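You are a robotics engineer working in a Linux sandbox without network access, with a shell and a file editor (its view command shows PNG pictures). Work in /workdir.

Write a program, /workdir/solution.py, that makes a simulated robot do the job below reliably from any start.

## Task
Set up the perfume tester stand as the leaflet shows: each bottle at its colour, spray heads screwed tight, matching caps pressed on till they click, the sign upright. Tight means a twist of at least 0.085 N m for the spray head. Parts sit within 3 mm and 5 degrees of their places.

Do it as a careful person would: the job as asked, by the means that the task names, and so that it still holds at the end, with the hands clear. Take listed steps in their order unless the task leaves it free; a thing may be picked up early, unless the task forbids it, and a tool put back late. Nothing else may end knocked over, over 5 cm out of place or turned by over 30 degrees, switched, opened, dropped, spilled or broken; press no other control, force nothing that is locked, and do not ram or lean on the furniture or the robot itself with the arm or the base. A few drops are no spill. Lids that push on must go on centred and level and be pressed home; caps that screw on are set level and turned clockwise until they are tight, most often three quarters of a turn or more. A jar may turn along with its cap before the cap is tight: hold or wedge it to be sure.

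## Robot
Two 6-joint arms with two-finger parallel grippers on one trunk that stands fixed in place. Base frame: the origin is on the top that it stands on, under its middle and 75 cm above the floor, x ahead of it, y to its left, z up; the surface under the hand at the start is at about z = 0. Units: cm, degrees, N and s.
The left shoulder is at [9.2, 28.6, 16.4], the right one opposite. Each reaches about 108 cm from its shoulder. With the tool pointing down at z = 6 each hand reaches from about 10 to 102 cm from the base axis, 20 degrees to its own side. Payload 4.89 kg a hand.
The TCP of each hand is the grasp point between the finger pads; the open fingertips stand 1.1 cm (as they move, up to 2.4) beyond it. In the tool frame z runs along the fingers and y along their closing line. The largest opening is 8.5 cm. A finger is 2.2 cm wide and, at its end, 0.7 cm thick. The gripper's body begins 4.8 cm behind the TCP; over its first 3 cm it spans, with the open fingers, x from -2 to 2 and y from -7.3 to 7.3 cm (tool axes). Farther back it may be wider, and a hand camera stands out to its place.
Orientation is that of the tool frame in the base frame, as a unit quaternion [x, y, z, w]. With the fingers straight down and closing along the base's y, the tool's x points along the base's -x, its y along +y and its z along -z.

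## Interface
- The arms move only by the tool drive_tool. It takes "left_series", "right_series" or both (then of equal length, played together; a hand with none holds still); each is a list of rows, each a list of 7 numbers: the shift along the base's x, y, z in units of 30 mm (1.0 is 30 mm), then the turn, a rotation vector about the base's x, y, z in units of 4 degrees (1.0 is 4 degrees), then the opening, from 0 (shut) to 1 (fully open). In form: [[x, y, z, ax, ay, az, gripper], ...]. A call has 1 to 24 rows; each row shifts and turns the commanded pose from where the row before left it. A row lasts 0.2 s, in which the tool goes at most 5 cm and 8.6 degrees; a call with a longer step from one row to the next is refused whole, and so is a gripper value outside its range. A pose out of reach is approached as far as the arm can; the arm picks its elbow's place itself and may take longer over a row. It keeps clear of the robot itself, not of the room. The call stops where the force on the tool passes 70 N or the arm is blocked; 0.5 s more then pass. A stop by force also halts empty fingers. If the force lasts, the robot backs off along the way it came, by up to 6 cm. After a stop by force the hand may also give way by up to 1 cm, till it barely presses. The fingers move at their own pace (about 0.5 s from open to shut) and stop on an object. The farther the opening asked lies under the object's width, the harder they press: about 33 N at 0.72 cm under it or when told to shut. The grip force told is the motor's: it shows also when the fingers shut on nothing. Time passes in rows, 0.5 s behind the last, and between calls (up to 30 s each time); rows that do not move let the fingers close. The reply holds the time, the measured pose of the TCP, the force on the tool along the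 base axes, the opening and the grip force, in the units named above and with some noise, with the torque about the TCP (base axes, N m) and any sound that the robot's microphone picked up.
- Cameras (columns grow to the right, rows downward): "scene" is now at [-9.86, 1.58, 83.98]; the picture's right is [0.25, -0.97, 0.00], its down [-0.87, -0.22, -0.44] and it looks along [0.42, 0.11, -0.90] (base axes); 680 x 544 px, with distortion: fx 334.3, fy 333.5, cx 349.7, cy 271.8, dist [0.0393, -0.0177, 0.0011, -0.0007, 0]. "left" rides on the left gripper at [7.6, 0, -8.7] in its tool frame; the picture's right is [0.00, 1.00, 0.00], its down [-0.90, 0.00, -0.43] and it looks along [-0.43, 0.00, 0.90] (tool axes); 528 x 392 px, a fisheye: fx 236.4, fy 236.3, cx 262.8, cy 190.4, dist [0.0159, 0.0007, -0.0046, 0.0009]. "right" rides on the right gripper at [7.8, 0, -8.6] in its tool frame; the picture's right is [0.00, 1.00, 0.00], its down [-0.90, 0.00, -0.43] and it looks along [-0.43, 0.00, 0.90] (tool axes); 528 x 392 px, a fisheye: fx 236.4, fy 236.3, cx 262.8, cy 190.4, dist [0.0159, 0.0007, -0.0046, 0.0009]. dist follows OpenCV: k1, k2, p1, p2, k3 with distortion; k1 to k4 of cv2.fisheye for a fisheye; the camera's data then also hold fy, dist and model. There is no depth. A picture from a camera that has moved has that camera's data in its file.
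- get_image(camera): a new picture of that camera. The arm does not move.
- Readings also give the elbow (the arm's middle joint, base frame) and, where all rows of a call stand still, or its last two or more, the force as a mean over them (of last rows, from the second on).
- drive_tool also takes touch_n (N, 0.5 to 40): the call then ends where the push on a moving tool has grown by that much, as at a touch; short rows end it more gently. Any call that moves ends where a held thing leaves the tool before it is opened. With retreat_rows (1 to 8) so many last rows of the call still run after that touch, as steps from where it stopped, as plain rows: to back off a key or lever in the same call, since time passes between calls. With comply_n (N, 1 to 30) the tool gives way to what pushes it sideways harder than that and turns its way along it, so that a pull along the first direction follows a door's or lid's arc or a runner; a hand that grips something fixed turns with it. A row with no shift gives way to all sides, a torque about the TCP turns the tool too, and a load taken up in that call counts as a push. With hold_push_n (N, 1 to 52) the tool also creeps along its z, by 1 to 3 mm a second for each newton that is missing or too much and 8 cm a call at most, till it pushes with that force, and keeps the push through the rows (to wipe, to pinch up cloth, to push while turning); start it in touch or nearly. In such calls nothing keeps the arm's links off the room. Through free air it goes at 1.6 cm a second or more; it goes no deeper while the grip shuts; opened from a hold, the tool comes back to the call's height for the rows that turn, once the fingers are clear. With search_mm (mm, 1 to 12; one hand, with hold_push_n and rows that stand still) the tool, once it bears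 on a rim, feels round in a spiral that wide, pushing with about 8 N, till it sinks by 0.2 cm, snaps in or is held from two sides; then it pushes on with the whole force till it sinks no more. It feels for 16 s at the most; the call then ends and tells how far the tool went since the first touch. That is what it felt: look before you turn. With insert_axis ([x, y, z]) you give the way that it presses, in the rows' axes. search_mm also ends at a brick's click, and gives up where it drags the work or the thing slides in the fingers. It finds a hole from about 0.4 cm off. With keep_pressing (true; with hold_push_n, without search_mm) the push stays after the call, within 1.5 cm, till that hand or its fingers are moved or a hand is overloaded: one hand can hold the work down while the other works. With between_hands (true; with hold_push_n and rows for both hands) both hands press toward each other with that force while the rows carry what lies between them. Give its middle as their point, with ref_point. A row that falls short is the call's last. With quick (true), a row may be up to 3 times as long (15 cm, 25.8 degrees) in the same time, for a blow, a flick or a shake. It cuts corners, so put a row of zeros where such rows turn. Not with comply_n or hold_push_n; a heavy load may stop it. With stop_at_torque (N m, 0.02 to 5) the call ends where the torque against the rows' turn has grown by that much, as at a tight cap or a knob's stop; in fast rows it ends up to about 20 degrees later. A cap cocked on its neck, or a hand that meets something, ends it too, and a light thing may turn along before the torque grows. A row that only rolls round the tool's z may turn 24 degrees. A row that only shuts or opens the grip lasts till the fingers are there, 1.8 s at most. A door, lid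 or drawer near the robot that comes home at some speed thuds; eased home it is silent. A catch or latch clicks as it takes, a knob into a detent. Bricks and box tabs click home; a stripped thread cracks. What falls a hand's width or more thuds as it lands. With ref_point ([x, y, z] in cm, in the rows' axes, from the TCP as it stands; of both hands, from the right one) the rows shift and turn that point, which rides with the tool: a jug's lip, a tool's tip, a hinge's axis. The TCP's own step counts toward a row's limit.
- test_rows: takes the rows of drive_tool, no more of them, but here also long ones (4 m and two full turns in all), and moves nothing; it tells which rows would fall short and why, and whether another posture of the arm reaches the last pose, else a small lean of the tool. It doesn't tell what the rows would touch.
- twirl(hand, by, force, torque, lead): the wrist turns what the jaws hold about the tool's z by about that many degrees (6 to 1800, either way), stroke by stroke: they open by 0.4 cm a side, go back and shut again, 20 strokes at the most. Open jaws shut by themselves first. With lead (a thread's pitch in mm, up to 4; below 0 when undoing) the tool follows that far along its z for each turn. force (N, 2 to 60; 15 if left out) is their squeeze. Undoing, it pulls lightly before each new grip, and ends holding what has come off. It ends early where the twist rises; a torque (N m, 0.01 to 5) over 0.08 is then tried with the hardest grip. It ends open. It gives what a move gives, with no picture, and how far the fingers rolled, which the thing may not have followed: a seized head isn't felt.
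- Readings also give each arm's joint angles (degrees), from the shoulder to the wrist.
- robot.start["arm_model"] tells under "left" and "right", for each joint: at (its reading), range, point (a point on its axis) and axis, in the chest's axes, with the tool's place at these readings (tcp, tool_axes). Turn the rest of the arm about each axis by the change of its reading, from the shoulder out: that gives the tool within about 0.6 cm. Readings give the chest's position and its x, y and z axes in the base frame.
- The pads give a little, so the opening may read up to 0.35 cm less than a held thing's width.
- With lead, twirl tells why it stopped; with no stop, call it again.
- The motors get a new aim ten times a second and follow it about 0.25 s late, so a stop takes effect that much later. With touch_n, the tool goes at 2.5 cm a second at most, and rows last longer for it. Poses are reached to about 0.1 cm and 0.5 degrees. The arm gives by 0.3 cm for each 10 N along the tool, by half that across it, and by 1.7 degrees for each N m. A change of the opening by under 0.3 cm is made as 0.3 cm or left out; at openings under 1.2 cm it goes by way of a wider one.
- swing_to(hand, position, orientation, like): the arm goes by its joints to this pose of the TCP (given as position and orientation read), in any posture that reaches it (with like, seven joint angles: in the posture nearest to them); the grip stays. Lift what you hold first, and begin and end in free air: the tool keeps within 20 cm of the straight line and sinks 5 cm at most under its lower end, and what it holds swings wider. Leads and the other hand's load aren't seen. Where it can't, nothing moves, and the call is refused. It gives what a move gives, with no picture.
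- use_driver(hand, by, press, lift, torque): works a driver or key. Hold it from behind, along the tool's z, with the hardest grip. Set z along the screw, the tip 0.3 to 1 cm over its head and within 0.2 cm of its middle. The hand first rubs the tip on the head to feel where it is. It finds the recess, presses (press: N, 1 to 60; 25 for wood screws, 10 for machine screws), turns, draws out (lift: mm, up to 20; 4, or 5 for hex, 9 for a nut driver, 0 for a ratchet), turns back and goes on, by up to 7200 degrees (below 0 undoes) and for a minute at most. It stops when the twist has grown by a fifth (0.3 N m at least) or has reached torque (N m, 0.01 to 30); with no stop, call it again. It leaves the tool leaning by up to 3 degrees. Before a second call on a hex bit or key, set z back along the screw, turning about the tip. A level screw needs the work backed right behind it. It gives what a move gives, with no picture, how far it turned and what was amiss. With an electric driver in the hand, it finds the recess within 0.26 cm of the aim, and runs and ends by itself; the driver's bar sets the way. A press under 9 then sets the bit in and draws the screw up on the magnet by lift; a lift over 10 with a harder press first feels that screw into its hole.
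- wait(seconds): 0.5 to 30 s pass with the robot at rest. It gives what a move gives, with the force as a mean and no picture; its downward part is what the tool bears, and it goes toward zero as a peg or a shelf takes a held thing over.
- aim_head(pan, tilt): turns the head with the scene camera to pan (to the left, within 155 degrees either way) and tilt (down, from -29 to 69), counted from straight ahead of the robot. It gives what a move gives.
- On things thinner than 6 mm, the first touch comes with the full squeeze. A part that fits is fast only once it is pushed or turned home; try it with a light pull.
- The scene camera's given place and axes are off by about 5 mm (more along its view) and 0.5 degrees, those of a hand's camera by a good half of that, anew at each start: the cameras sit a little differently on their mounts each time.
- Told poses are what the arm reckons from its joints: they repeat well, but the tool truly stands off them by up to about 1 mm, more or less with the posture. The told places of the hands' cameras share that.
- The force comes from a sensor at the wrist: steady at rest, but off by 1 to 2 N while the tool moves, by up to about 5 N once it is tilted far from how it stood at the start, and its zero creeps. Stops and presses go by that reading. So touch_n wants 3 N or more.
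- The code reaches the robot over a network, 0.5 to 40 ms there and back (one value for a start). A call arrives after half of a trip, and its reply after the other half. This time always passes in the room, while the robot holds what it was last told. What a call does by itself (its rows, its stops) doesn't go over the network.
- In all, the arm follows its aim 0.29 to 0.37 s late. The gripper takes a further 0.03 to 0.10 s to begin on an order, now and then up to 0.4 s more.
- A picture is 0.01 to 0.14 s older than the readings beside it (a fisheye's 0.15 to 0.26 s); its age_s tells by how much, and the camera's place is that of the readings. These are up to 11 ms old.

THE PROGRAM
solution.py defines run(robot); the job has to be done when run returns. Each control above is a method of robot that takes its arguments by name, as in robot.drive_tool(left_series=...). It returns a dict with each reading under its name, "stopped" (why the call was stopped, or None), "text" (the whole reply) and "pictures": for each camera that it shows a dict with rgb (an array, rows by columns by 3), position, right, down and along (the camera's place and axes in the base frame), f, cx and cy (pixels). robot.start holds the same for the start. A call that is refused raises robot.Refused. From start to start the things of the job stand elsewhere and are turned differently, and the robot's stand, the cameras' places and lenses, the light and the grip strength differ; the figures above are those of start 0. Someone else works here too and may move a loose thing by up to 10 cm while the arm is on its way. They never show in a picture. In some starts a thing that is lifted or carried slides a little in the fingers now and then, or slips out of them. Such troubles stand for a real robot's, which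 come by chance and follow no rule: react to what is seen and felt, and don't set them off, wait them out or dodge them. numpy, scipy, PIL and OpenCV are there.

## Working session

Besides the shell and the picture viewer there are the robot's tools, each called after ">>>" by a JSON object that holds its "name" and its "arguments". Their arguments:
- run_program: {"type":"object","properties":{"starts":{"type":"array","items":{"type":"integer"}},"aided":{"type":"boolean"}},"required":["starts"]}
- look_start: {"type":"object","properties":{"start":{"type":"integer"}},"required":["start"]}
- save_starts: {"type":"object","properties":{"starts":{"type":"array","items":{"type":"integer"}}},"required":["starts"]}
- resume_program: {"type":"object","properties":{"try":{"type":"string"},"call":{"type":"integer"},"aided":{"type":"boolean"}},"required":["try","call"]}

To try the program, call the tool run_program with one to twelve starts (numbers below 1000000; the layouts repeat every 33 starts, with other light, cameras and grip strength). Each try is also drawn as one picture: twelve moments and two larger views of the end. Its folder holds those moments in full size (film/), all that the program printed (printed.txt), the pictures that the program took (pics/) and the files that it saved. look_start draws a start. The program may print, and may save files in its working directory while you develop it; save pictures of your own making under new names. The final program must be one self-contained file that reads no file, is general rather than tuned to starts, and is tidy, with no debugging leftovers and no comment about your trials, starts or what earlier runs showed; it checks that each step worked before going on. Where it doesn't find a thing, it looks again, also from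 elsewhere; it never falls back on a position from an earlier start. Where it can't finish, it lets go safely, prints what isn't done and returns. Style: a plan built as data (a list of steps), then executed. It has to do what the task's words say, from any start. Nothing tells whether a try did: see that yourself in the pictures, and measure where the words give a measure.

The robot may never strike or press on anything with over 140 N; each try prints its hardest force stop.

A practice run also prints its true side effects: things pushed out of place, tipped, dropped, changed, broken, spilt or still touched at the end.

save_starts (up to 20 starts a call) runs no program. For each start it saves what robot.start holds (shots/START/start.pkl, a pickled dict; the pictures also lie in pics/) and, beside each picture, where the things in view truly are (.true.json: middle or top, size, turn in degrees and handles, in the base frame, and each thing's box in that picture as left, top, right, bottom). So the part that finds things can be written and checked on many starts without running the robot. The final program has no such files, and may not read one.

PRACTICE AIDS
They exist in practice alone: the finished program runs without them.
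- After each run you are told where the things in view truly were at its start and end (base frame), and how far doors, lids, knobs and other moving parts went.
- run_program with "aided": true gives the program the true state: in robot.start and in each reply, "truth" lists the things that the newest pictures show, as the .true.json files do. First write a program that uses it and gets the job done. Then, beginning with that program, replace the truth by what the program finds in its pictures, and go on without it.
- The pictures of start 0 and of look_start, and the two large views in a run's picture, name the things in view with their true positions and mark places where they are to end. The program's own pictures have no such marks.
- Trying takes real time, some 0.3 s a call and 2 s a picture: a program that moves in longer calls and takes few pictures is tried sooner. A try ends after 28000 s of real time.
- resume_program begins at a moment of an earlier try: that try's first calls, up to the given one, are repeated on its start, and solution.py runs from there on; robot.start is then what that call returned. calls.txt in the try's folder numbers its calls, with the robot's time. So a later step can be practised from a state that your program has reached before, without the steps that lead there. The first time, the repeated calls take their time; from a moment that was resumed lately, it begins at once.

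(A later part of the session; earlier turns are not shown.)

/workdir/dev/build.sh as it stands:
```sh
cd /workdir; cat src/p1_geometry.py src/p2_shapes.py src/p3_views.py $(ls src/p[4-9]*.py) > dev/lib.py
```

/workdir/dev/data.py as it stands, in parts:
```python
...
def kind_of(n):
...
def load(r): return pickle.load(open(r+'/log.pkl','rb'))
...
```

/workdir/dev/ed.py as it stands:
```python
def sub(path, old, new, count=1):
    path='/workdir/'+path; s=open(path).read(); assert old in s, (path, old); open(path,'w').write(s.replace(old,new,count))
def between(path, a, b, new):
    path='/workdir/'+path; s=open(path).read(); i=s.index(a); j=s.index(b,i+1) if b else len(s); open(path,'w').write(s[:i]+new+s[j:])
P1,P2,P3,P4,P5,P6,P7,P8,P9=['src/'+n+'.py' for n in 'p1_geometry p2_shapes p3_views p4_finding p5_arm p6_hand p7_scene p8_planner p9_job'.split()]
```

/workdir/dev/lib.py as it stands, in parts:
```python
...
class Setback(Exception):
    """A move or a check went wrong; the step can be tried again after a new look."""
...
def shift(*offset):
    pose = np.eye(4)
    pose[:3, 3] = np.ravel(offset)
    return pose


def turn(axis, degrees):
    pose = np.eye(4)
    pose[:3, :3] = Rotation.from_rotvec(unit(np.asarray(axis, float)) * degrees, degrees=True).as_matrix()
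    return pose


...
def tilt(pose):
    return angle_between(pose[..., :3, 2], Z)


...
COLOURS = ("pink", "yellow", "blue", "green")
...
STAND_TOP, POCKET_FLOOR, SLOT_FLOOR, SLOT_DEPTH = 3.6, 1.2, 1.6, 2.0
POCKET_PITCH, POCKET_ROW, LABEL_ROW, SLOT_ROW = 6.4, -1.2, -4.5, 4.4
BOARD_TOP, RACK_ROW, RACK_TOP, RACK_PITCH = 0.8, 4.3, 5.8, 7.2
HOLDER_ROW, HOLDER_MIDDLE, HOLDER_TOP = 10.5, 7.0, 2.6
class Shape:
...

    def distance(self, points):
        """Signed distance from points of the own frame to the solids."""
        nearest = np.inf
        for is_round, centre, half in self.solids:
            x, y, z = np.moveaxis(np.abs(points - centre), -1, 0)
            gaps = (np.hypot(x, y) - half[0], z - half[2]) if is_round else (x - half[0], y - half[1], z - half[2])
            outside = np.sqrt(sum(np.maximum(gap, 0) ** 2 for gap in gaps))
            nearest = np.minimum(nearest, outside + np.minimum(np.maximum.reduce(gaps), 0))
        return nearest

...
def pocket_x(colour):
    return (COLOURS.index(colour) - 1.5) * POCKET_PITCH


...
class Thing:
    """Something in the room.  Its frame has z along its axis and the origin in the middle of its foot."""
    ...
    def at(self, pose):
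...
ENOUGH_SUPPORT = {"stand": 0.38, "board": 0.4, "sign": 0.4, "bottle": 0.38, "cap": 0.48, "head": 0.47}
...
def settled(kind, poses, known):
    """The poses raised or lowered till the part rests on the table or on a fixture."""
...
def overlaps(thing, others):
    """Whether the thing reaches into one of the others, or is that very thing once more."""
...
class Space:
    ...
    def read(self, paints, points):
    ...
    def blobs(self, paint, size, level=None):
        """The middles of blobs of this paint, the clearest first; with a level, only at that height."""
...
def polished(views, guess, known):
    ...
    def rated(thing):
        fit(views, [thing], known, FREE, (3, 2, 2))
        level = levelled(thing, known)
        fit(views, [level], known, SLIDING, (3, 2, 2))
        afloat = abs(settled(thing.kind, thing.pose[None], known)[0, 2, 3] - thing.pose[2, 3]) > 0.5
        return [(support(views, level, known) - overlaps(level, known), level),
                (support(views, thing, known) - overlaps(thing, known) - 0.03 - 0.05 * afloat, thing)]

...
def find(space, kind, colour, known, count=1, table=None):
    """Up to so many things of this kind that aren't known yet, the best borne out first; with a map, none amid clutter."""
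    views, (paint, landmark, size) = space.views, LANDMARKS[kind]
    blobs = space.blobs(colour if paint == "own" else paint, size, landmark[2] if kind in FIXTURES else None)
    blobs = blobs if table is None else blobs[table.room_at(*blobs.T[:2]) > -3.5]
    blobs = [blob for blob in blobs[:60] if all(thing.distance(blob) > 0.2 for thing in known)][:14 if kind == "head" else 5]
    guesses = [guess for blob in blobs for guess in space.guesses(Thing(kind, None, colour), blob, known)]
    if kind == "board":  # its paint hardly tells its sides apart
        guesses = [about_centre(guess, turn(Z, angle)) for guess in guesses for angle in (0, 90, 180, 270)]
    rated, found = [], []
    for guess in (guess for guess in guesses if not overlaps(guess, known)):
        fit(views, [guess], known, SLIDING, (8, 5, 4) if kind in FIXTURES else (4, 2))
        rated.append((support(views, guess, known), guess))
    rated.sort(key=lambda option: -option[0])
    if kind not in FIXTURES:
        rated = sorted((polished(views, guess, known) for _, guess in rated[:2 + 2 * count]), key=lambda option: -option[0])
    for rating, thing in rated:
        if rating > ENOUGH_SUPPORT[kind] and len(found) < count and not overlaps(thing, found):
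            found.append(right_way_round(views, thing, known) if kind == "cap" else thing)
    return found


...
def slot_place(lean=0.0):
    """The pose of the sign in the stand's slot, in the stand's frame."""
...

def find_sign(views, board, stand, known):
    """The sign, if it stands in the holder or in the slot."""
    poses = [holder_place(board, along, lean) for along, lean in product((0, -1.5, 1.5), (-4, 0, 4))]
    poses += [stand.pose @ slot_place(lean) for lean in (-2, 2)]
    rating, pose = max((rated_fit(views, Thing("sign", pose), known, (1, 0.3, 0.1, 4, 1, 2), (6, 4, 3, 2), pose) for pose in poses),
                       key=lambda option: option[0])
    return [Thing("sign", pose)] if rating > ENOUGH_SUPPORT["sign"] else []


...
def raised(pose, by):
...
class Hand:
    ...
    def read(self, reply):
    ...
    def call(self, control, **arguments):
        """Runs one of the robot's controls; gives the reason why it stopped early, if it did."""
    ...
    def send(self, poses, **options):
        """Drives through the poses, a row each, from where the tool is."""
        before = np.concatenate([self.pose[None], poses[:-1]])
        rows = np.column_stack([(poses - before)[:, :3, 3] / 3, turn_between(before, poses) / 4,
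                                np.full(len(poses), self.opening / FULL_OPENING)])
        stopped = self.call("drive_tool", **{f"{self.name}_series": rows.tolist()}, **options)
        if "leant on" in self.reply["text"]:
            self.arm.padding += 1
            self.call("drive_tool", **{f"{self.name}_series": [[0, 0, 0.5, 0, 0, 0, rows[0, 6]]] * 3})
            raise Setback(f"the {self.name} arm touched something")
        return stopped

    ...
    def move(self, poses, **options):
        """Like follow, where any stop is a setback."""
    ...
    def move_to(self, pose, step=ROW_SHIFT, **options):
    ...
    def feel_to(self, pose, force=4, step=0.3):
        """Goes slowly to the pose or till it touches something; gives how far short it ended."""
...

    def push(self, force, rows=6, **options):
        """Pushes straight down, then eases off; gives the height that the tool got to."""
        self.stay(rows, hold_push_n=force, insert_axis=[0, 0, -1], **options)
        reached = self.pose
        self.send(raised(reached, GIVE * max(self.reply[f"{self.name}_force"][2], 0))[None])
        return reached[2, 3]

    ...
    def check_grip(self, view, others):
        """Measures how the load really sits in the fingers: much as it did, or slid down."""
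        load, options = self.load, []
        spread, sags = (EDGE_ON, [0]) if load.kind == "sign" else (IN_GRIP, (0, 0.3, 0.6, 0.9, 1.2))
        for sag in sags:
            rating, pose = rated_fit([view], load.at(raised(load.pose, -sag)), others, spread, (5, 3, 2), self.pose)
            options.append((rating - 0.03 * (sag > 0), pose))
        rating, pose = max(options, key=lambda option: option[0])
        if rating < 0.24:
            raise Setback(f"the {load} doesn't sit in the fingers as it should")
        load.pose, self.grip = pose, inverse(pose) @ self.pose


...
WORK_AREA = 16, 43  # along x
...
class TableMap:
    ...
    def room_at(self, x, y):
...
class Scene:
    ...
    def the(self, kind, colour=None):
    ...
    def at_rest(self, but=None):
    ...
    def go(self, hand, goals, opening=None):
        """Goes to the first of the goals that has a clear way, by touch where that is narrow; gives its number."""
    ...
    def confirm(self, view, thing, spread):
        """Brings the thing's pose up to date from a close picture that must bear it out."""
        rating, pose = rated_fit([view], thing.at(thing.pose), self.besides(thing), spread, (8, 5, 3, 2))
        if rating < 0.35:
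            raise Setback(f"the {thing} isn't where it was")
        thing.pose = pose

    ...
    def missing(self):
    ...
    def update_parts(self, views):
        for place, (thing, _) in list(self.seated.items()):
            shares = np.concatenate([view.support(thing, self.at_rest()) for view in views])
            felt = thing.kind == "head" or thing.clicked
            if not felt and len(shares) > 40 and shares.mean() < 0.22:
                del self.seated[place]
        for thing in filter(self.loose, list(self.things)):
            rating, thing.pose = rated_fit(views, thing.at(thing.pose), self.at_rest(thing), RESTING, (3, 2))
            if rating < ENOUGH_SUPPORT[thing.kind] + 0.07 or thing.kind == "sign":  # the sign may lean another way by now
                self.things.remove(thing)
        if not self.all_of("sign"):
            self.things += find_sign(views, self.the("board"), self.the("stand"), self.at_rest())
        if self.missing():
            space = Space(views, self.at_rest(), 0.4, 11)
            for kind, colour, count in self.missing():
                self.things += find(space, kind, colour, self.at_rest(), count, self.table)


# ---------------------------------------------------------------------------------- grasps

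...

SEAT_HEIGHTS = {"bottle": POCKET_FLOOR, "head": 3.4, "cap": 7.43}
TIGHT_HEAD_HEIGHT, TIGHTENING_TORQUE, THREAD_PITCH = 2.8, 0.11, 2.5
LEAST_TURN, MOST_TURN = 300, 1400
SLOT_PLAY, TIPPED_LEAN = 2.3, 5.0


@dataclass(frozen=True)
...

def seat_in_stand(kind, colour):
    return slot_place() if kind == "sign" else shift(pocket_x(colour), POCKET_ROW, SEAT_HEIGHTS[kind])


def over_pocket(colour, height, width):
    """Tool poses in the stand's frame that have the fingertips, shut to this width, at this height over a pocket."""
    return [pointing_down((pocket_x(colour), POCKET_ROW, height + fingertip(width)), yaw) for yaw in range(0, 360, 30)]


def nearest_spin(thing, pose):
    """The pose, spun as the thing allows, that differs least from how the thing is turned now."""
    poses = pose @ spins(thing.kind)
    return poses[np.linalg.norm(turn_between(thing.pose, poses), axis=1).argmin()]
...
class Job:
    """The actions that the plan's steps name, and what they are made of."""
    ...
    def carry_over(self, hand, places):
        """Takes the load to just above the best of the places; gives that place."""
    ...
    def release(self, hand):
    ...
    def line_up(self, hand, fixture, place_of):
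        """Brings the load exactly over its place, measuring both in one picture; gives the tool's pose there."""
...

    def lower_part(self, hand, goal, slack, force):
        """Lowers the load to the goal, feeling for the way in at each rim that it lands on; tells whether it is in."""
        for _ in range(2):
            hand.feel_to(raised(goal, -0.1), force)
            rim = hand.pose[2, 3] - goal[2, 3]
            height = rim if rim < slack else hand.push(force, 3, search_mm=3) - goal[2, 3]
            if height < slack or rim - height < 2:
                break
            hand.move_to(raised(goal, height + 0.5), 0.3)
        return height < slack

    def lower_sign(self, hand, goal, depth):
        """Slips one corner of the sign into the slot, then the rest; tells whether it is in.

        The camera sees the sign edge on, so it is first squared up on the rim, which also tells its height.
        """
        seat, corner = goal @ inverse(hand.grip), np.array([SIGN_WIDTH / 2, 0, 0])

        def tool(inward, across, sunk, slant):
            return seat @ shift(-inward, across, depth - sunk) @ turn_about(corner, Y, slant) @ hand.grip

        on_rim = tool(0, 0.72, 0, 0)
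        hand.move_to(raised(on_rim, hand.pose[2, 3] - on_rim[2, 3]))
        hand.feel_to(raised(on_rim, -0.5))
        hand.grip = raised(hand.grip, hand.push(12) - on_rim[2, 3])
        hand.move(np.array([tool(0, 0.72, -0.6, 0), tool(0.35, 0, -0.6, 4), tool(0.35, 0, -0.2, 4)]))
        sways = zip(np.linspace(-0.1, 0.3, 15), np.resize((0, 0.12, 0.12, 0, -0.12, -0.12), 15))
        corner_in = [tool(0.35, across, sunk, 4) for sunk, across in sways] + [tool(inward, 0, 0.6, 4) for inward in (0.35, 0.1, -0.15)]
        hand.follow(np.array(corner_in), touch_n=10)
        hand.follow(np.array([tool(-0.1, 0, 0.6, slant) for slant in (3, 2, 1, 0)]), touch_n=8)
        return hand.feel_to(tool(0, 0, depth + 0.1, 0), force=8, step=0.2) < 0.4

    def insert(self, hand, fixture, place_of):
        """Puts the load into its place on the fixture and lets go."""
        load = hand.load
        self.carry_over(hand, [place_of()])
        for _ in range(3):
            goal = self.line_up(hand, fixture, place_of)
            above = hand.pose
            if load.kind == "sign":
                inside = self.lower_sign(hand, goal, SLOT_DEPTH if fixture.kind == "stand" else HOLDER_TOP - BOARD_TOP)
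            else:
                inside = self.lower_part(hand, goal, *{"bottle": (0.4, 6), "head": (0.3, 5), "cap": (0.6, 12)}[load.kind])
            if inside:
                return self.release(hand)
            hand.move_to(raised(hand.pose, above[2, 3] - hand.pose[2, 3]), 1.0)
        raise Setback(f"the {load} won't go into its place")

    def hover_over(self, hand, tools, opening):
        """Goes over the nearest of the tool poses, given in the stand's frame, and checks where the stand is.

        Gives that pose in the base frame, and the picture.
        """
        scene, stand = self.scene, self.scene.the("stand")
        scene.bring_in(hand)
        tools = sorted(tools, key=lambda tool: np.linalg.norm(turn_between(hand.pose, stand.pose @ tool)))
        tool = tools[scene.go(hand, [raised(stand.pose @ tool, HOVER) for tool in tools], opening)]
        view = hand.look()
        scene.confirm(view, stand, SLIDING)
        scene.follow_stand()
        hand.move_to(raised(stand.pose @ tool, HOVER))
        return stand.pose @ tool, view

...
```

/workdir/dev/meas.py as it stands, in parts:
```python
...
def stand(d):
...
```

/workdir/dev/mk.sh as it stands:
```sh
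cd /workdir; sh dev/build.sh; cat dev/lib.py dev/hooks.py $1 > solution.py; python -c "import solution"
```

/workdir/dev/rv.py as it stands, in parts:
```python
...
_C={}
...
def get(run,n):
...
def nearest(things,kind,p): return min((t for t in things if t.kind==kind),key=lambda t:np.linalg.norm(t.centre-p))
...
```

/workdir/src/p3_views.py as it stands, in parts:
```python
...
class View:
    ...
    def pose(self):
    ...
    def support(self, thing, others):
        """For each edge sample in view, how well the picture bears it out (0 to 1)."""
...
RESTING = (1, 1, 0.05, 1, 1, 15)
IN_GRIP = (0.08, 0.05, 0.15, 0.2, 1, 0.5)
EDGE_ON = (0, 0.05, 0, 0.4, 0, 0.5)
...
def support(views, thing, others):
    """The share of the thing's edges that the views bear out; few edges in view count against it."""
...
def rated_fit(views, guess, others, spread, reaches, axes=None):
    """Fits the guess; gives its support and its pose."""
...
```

View /workdir/view/a.png

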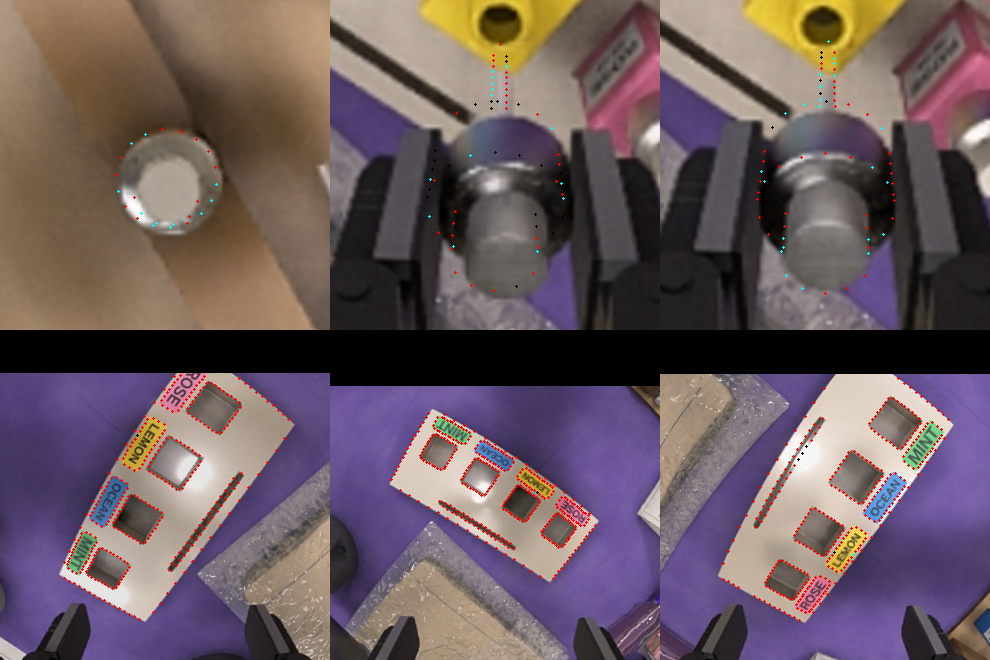

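```bash
cd /workdir/dev; export OMP_NUM_THREADS=1; cat > t_grip2.py <<'EOF'
from rv import *
import re,rv,pickle,os
rows=[]
PRI=[((0.08,0.05,0.15,0.2,1,0.5),0.03,(0,.3,.6,.9,1.2)),((0.16,0.05,0.15,0.2,1,0.5),0.03,(0,.3,.6,.9,1.2)),((0.16,0.05,0.1,0.2,1,0.5),0.06,(0,.4,.8,1.2)),((0.16,0.1,0.1,0.2,1,0.5),0.06,(0,.4,.8,1.2)),((0.25,0.1,0.1,0.2,1,0.5),0.06,(0,.4,.8,1.2)),((0.16,0.1,0.05,0.2,0.5,0.5),0.06,(0,.4,.8,1.2))]
for f in sorted(glob.glob('/workdir/runs/%s*/trace.txt'%sys.argv[1])):
    L=open(f).read(); run=f.split('/')[-2]
    S=np.array([[float(x) for x in m.split()] for m in re.findall(r'v\d+ stand d .* err \[(.*)\]',L)])
    if not len(S): continue
    for n,e in re.findall(r'take .*\n   v(\d+) grip (?!sign).*\n   v\d+ stand d .* err \[(.*)\]',L):
        v,T,held=get(run,int(n)); P=v.hand.pose; others=[t for t in T if t is not held]; e=np.array([float(x) for x in e.split()])
        C=[np.array(t['centre']) for t in v.truth if kind_of(t['name'])[0]==held.kind]
        if not C: continue
        c=min(C,key=lambda c:np.linalg.norm(c-held.centre))+np.median(S,0)
        r=[held.centre-c]
        for spread,pen,sags in PRI:
            o=[rated_fit([v],held.at(raised(held.pose,-sag)),others,spread,(5,3,2),P) for sag in sags]
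            k=np.argmax([x[0]-pen*(sag>0) for x,sag in zip(o,sags)]); r.append(held.at(o[k][1]).centre-c)
        y=P[:3,1]; x=np.cross(y,Z); rows.append((run,n,held.kind,180-tilt(P),np.array(r)@np.array([x,y,Z]).T))
    rv._C.clear()
pickle.dump(rows,open('grip_%s.pkl'%sys.argv[1],'wb'))
EOF
python t_grip2.py 024 & python t_grip2.py 025; wait; cat > tmp.py <<'EOF'
import pickle,numpy as np
np.set_printoptions(precision=3,suppress=True,linewidth=200)
R=pickle.load(open('grip_024.pkl','rb'))+pickle.load(open('grip_025.pkl','rb'))
for k in ('bottle','cap','head'):
  for lo,hi in ((0,20),(20,90)):
    E=np.array([r[4] for r in R if r[2]==k and lo<=r[3]<hi])
    if not len(E): continue
    print(k,lo,len(E)); print(' x mean',E[...,0].mean(0),'\n x rms ',np.sqrt((E[...,0]**2).mean(0)),'\n y rms ',np.sqrt((E[...,1]**2).mean(0)),'\n z rms ',np.sqrt((E[...,2]**2).mean(0)),'\n max   ',np.linalg.norm(E[...,:2],axis=2).max(0))
print([(r[0],r[1],r[2],r[4][:,2].round(2)) for r in R if abs(r[4][0,2])>0.25])
EOF
python tmp.py
```

```text
bottle 0 93
 x mean [0.044 0.04  0.039 0.034 0.034 0.034 0.036] 
 x rms  [0.097 0.067 0.064 0.063 0.064 0.065 0.068] 
 y rms  [0.094 0.052 0.052 0.052 0.048 0.049 0.048] 
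 z rms  [0.126 0.061 0.053 0.065 0.062 0.064 0.074] 
 max    [0.275 0.159 0.191 0.165 0.163 0.169 0.186]
cap 0 57
 x mean [0.049 0.045 0.054 0.049 0.036 0.034 0.036] 
 x rms  [0.095 0.088 0.088 0.084 0.068 0.069 0.07 ] 
 y rms  [0.101 0.074 0.073 0.073 0.048 0.047 0.046] 
 z rms  [0.085 0.077 0.102 0.096 0.056 0.057 0.06 ] 
 max    [0.283 0.272 0.276 0.318 0.18  0.201 0.174]
head 0 33
 x mean [0.041 0.036 0.042 0.036 0.035 0.034 0.035] 
 x rms  [0.14  0.126 0.107 0.106 0.105 0.099 0.103] 
 y rms  [0.093 0.054 0.053 0.053 0.041 0.04  0.04 ] 
 z rms  [0.128 0.128 0.121 0.122 0.121 0.123 0.126] 
 max    [0.456 0.411 0.324 0.306 0.282 0.236 0.248]
head 20 53
 x mean [0.009 0.031 0.035 0.041 0.041 0.043 0.04 ] 
 x rms  [0.104 0.083 0.08  0.081 0.084 0.081 0.09 ] 
 y rms  [0.096 0.064 0.064 0.063 0.048 0.049 0.049] 
 z rms  [0.117 0.211 0.171 0.145 0.176 0.153 0.184] 
 max    [0.289 0.216 0.221 0.229 0.249 0.246 0.252]
[('024_start159', '11', 'bottle', array([ 0.27,  0.06,  0.11,  0.17,  0.16, -0.07, -0.11])), ('024_start159', '38', 'cap', array([ 0.43, -0.14, -0.16, -0.01, -0.01, -0.  ,  0.02])), ('024_start163', '22', 'head', array([0.29, 0.28, 0.32, 0.33, 0.29, 0.3 , 0.32])), ('025_start110', '19', 'head', array([-0.63, -0.62, -0.56, -0.59, -0.59, -0.6 , -0.62])), ('025_start113', '11', 'bottle', array([0.49, 0.14, 0.14, 0.09, 0.09, 0.09, 0.09])), ('025_start119', '11', 'bottle', array([0.61, 0.07, 0.06, 0.17, 0.17, 0.17, 0.2 ])), ('025_start163', '11', 'bottle', array([ 0.26,  0.08, -0.01,  0.16,  0.16,  0.16, -0.12])), ('025_start163', '13', 'bottle', array([0.41, 0.08, 0.11, 0.03, 0.03, 0.03, 0.02]))]
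```

```bash
cd /workdir; grep -A9 "v18 " runs/025_start110/trace.txt | cut -c1-170; grep -B7 -A3 "shut to 0.0" runs/025_start1{13,70}/trace.txt | cut -c18-190;  grep -B3 -A2 "isn't where" runs/025_start1{50,63}/trace.txt | cut -c18-170
```

```text
   v18 spray head d [-0.08  0.09  0.  ] 0.1 s0.70 err [ 0.04 -0.04  0.03]
  take left spray head(34.84,34.76,5.03|0) lean 0/0 w2.4 o3.5 g[-0.   0.   7.3]
   v19 grip spray head d [-0.01  0.03 -0.01] [ 0. -0. -0.] s0.40 err [ 0.   -0.06 -0.62]
   v19 stand d [-0.   -0.02  0.  ] 0.1 s0.88 err [ 0.07 -0.08  0.  ]
  let go spray head(20.44,-15.89,7.04|0)
## tighten the pink spray head t219/w471
   v20 stand d [-0.03 -0.    0.  ] 0.1 s0.83 err [ 0.04 -0.08  0.  ]
  take left spray head(20.37,-15.96,7.20|0) lean 0/0 w2.4 o3.6 g[0.  0.  7.4]
  let go spray head(20.37,-15.96,7.21|0)
   . 254.4 twirl z10.56 F [-0.7, 0.0, 0.3] fingers rolled: 360.0 strokes: 4
/trace.txt-   . 605.8 twirl z10.23 F [-0.5, 0.0, 0.2] fingers rolled: 360.0 strokes: 4
/trace.txt-   . 619.5 twirl z10.19 F [0.0, 0.3, 0.2] fingers rolled: 38.0 strokes: 2 stopped: the twist at the wrist rose to the torque asked for
/trace.txt-## seat the green spray head t621/w1222
/trace.txt-  make room for spray head(37.41,36.94,1.98|90)
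/trace.txt-  squeeze for spray head(37.41,36.94,1.98|90)
/trace.txt-   v33 spray head d [ 0.03  0.02 -0.  ] 0.3 s0.70 err [ 0.04  0.06 -0.02]
/trace.txt-  take left spray head(37.44,36.96,1.98|90) lean 0/90 w1.7 o2.3 g[0.4 3.1 5.3]
/trace.txt:seat the green spray head: the fingers shut to 0.0 cm on the spray head
/trace.txt-## surveyed t672/w1309 v 41 missing [] sign 1 seated 7
/trace.txt-## seat the green spray head t672/w1309
/trace.txt-   v41 spray head d [-0.06 -0.07 -0.  ] 0.1 s0.68 err [ 0.06 -0.03 -0.02]

/trace.txt-  take left spray head(28.92,-11.31,7.20|0) lean 0/0 w2.4 o3.6 g[ 0.  -0.   7.4]
/trace.txt-  let go spray head(28.92,-11.31,7.20|0)
/trace.txt-   . 498.5 twirl z10.51 F [0.8, 0.4, -0.3] fingers rolled: 360.0 strokes: 4
/trace.txt-   . 533.7 twirl z10.18 F [0.4, 0.2, -0.6] fingers rolled: 331.0 strokes: 5 stopped: the twist at the wrist rose to the torque asked for
/trace.txt-## seat the green spray head t536/w1151
/trace.txt-   v27 spray head d [ 0.08 -0.    0.  ] 1.5 s0.74 err [-0.12  0.01 -0.02]
/trace.txt-  take left spray head(31.18,22.81,1.98|90) lean 0/90 w1.7 o3.1 g[-0.4  3.1  5.3]
/trace.txt:seat the green spray head: the fingers shut to 0.0 cm on the spray head
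/trace.txt-## surveyed t572/w1211 v 35 missing [] sign 1 seated 7
/trace.txt-## seat the green spray head t572/w1211
/trace.txt-   v35 spray head d [ 0.07 -0.03  0.  ] 0.0 s0.72 err [-0.06  0.01 -0.02]
/trace.txt-   . 962.3 {'hold_push_n': 28} z13.63 F [-3.3, 1.9, 27.3] heard: snap snap
/trace.txt-## seat the green cap t965/w1777
/trace.txt-   v49 green cap d [0. 0. 0.] 0.0 s0.00 err [-2.31  4.67  0.  ]
/trace.txt:seat the green cap: the green cap isn't where it was
/trace.txt-## surveyed t987/w1810 v 57 missing [] sign 1 seated 11
/trace.txt-## seat the green cap t987/w1810

/trace.txt-   . 330.8 twirl z10.30 F [0.4, -0.4, 0.3] fingers rolled: 335.0 strokes: 5 stopped: the twist at the wrist rose to the torque asked for
/trace.txt-## seat the yellow spray head t333/w701
/trace.txt-   v22 spray head d [0. 0. 0.] 0.0 s0.12 err [-2.37  7.44 -0.02]
/trace.txt:seat the yellow spray head: the spray head isn't where it was
/trace.txt-## surveyed t370/w765 v 30 missing [] sign 1 seated 5
/trace.txt-## seat the yellow spray head t370/w765
```

```bash
cd /workdir/dev; export OMP_NUM_THREADS=1; python - <<'EOF'
from ed import *
sub(P3,"IN_GRIP = (0.08, 0.05, 0.15, 0.2, 1, 0.5)","IN_GRIP = (0.2, 0.1, 0.1, 0.2, 1, 0.5)")
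sub(P6,"(0, 0.3, 0.6, 0.9, 1.2)","(0, 0.4, 0.8, 1.2)")
sub(P6,"rating - 0.03 * (sag > 0)","rating - 0.06 * (sag > 0)")
sub(P6,"rating < 0.24","rating < 0.22")
sub(P6,'''            self.call("drive_tool", **{f"{self.name}_series": [[0, 0, 0.5, 0, 0, 0, rows[0, 6]]] * 3})
''','''            self.call("drive_tool", **{f"{self.name}_series": [[0, 0, 0.2, 0, 0, 0, rows[0, 6]]]})
''')
sub(P4,'''        afloat = abs(settled(thing.kind, thing.pose[None], known)[0, 2, 3] - thing.pose[2, 3]) > 0.5
''','''        afloat = abs(settled(thing.kind, thing.pose[None], known)[0, 2, 3] - thing.pose[2, 3]) > 0.5
        askew = thing.kind == "head" and tilt(thing.pose) < 12  # in the rack it can only be upright
''')
sub(P4,"- 0.03 - 0.05 * afloat, thing)]","- 0.03 - 0.05 * afloat - 0.1 * askew, thing)]")
sub(P4,"blobs[table.room_at(*blobs.T[:2]) > -3.5]","blobs[table.open_at(blobs)]")
sub(P7,'''    def distance(self, points):
        x, y, height''','''    def open_at(self, points):
        """Which points lie over the open cloth in or near the work area."""
        return (self.room_at(*points.T[:2]) > -2.5) & (np.abs(points[:, 0] - np.mean(WORK_AREA)) < 23)

    def distance(self, points):
        x, y, height''')
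sub(P7,"if rating < 0.35:","if rating < 0.42:")
# seats
between(P9,'def seat_in_stand','def over_pocket','')
sub(P9,'''SEAT_HEIGHTS = {"bottle": POCKET_FLOOR, "head": 3.4, "cap": 7.43}
''','')
sub(P2,"BOARD_TOP, RACK_ROW",'''SEAT_HEIGHTS = {"bottle": POCKET_FLOOR, "head": 3.4, "cap": 7.43}
BOARD_TOP, RACK_ROW''')
sub(P4,'''def find_sign(''','''def seat_in_stand(kind, colour):
    return slot_place() if kind == "sign" else shift(pocket_x(colour), POCKET_ROW, SEAT_HEIGHTS[kind])


def find_at_seats(views, kind, colour, stand, known):
    """Parts of this kind that aren't known yet and already sit at a place in the stand."""
    guesses = [Thing(kind, stand.pose @ seat_in_stand(kind, place), colour) for place in COLOURS if colour in (None, place)]
    return [guess for guess in guesses if not overlaps(guess, [thing for thing in known if thing.kind == kind])
            and support(views, guess, known) > ENOUGH_SUPPORT[kind]]


def find_sign(''')
sub(P7,'''count, self.table)
''','''count, self.table)
        for kind, colour, count in self.missing():
            self.things += find_at_seats(views, kind, colour, self.the("stand"), self.at_rest())[:count]
''')
between(P9,'''    def lower_part(''','''    def lower_sign''','''    def lower_part(self, hand, goal, slack, force):
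        """Lowers the load to the goal, hopping a little aside on each rim that it lands on; tells whether it is in."""
        if hand.feel_to(raised(goal, -0.1), force) < slack:
            return True
        rim, hops = np.inf, []
        while (height := hand.push(force, 2) - goal[2, 3]) > slack:
            if height < rim - 2:
                rim, hops = height, list(HOPS)
            if not hops:
                return False
            hand.move(np.array([raised(hand.pose, 0.3), shift(hops.pop(0) + Z * (height + 0.4)) @ goal]))
        return True

''')
sub(P9,"SLOT_PLAY, TIPPED_LEAN = 2.3, 5.0\n",'''SLOT_PLAY, TIPPED_LEAN = 2.3, 5.0
HOPS = [0 * Z, *(radius * turn(Z, angle)[:3, 0] for radius, first in ((0.18, 0), (0.36, 30)) for angle in range(first, 360, 60))]
''')
between(P9,'''    def insert(self''','''    def hover_over''','''    def insert(self, hand, fixture, place_of):
        """Puts the load into its place on the fixture and lets go."""
        load = hand.load
        self.carry_over(hand, [place_of()])
        for _ in range(3):
            goal = self.line_up(hand, fixture, place_of)
            above = hand.pose
            try:
                if load.kind == "sign":
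                    inside = self.lower_sign(hand, goal, SLOT_DEPTH if fixture.kind == "stand" else HOLDER_TOP - BOARD_TOP)
                else:
                    inside = self.lower_part(hand, goal, *{"bottle": (0.5, 6), "head": (0.4, 5), "cap": (0.6, 12)}[load.kind])
            except Setback:
                if load.held and hand.pose[2, 3] - goal[2, 3] < 1.4:  # lifting it now could take its bottle along
                    self.release(hand)
                raise
            if inside:
                return self.release(hand)
            hand.move_to(raised(goal, hand.pose[2, 3] - goal[2, 3] + 0.3))
            hand.move_to(above, 0.5)
        raise Setback(f"the {load} won't go into its place")

''')
sub(P6,'''    def push(self, force, rows=6, **options):''','''    def push(self, force, rows=6):''')
sub(P6,"insert_axis=[0, 0, -1], **options)","insert_axis=[0, 0, -1])")
EOF
cat > short.py <<'EOF'

# experiment: aim off by 0.3 cm in a random direction
_lp=Job.lower_part; _rng=np.random.default_rng(int(_tm.time()*1e6)%1000)
def _off_lp(self,hand,goal,*a):
    off=0.28*turn(Z,_rng.uniform(0,360))[:3,0]; print('   off',off.round(2),'goal z%.2f'%goal[2,3])
    hand.move_to(shift(off)@hand.pose)
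    return _lp(self,hand,shift(off)@goal,*a)
Job.lower_part=_off_lp
EOF
sh mk.sh dev/short.py; cat > tmp.py <<'EOF'
from rv import *
# false and true supports of parts at their seats
for run,first in (('025_start165',109),('025_start110',64),('025_start150',50),('025_start113',34),('025_start169',43)):
    V=[get(run,n)[0] for n in range(first,first+7)]; T=get(run,first)[1]
    for v in V: v.close=False; v.hand=V[0].hand
    st=nearest(T,'stand',[0,0,0]); out=[]
    for kind in ('bottle','head','cap'):
        for c in COLOURS:
            g=Thing(kind,st.pose@seat_in_stand(kind,c),None if kind=='head' else c); K=[t for t in T if not(t.kind==kind and np.linalg.norm(t.centre-g.centre)<1)]
            out.append('%s%.2f'%('*' if len(K)<len(T) else '',support(V,g,K)))
    print(run,*out)
EOF
python tmp.py
```

```text
025_start165 *0.72 *0.81 *0.69 *0.64 *0.43 *0.44 *0.39 0.16 0.19 0.12 0.15 0.11
025_start110 *0.46 *0.56 *0.68 0.07 *0.53 *0.48 *0.51 0.10 0.06 0.09 0.09 0.03
025_start150 *0.43 *0.52 *0.62 *0.70 *0.00 *0.00 *0.00 *0.56 *0.61 *0.57 *0.55 0.09
025_start113 *0.61 *0.65 *0.65 *0.64 *0.55 *0.58 *0.54 0.17 0.11 0.12 0.08 0.11
025_start169 *0.17 *0.61 *0.61 *0.55 *0.02 *0.47 *0.53 *0.43 *0.13 0.10 0.08 0.08
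```

```bash
cd /workdir; ls; ls dev dev/src; wc -l dev/src/*; cat dev/short.py; cat dev/mk.sh dev/build.sh
```

```text
dev
pics
runs
shots
solution.py
src
start0
view
dev:
all_parts.sh
base0.py
base1.py
base2.py
build.sh
cam0.py
capstat.py
data.py
ed.py
exp6.py
exp7.py
exp8.py
grip_024.pkl
grip_025.pkl
heads_in_grip.pkl
hooks.py
layouts.py
lib.py
m1.py
m2.py
m3.py
meas.py
mk.sh
mont.py
offline.py
par.pkl
par2.pkl
par3.pkl
plan_a.txt
plan_b.txt
rv.py
selfdata.py
selffit.py
selffit2.py
selffit3.py
short.py
show.py
summ.py
survey2.py
survey_prog.py
t_corr.py
t_crop.py
t_err.py
t_find.py
t_grip.py
t_grip2.py
t_parts.py
t_plan.py
t_self.py
t_sign.py
t_tilt.py
table0.pkl
table4.pkl
table5.pkl
table9.pkl
tmp.py

# experiment: aim off by 0.3 cm in a random direction
_lp=Job.lower_part; _rng=np.random.default_rng(int(_tm.time()*1e6)%1000)
def _off_lp(self,hand,goal,*a):
    off=0.28*turn(Z,_rng.uniform(0,360))[:3,0]; print('   off',off.round(2),'goal z%.2f'%goal[2,3])
    hand.move_to(shift(off)@hand.pose)
    return _lp(self,hand,shift(off)@goal,*a)
Job.lower_part=_off_lp
cd /workdir; sh dev/build.sh; cat dev/lib.py dev/hooks.py $1 > solution.py; python -c "import solution"
cd /workdir; cat src/p1_geometry.py src/p2_shapes.py src/p3_views.py $(ls src/p[4-9]*.py) > dev/lib.pyls: cannot access 'dev/src': No such file or directory
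wc: 'dev/src/*': No such file or directory
```

```bash
cd /workdir/dev; cat src/p1* src/p2* src/p3*
```

```text
cat: 'src/p1*': No such file or directory
cat: 'src/p2*': No such file or directory
cat: 'src/p3*': No such file or directory
```

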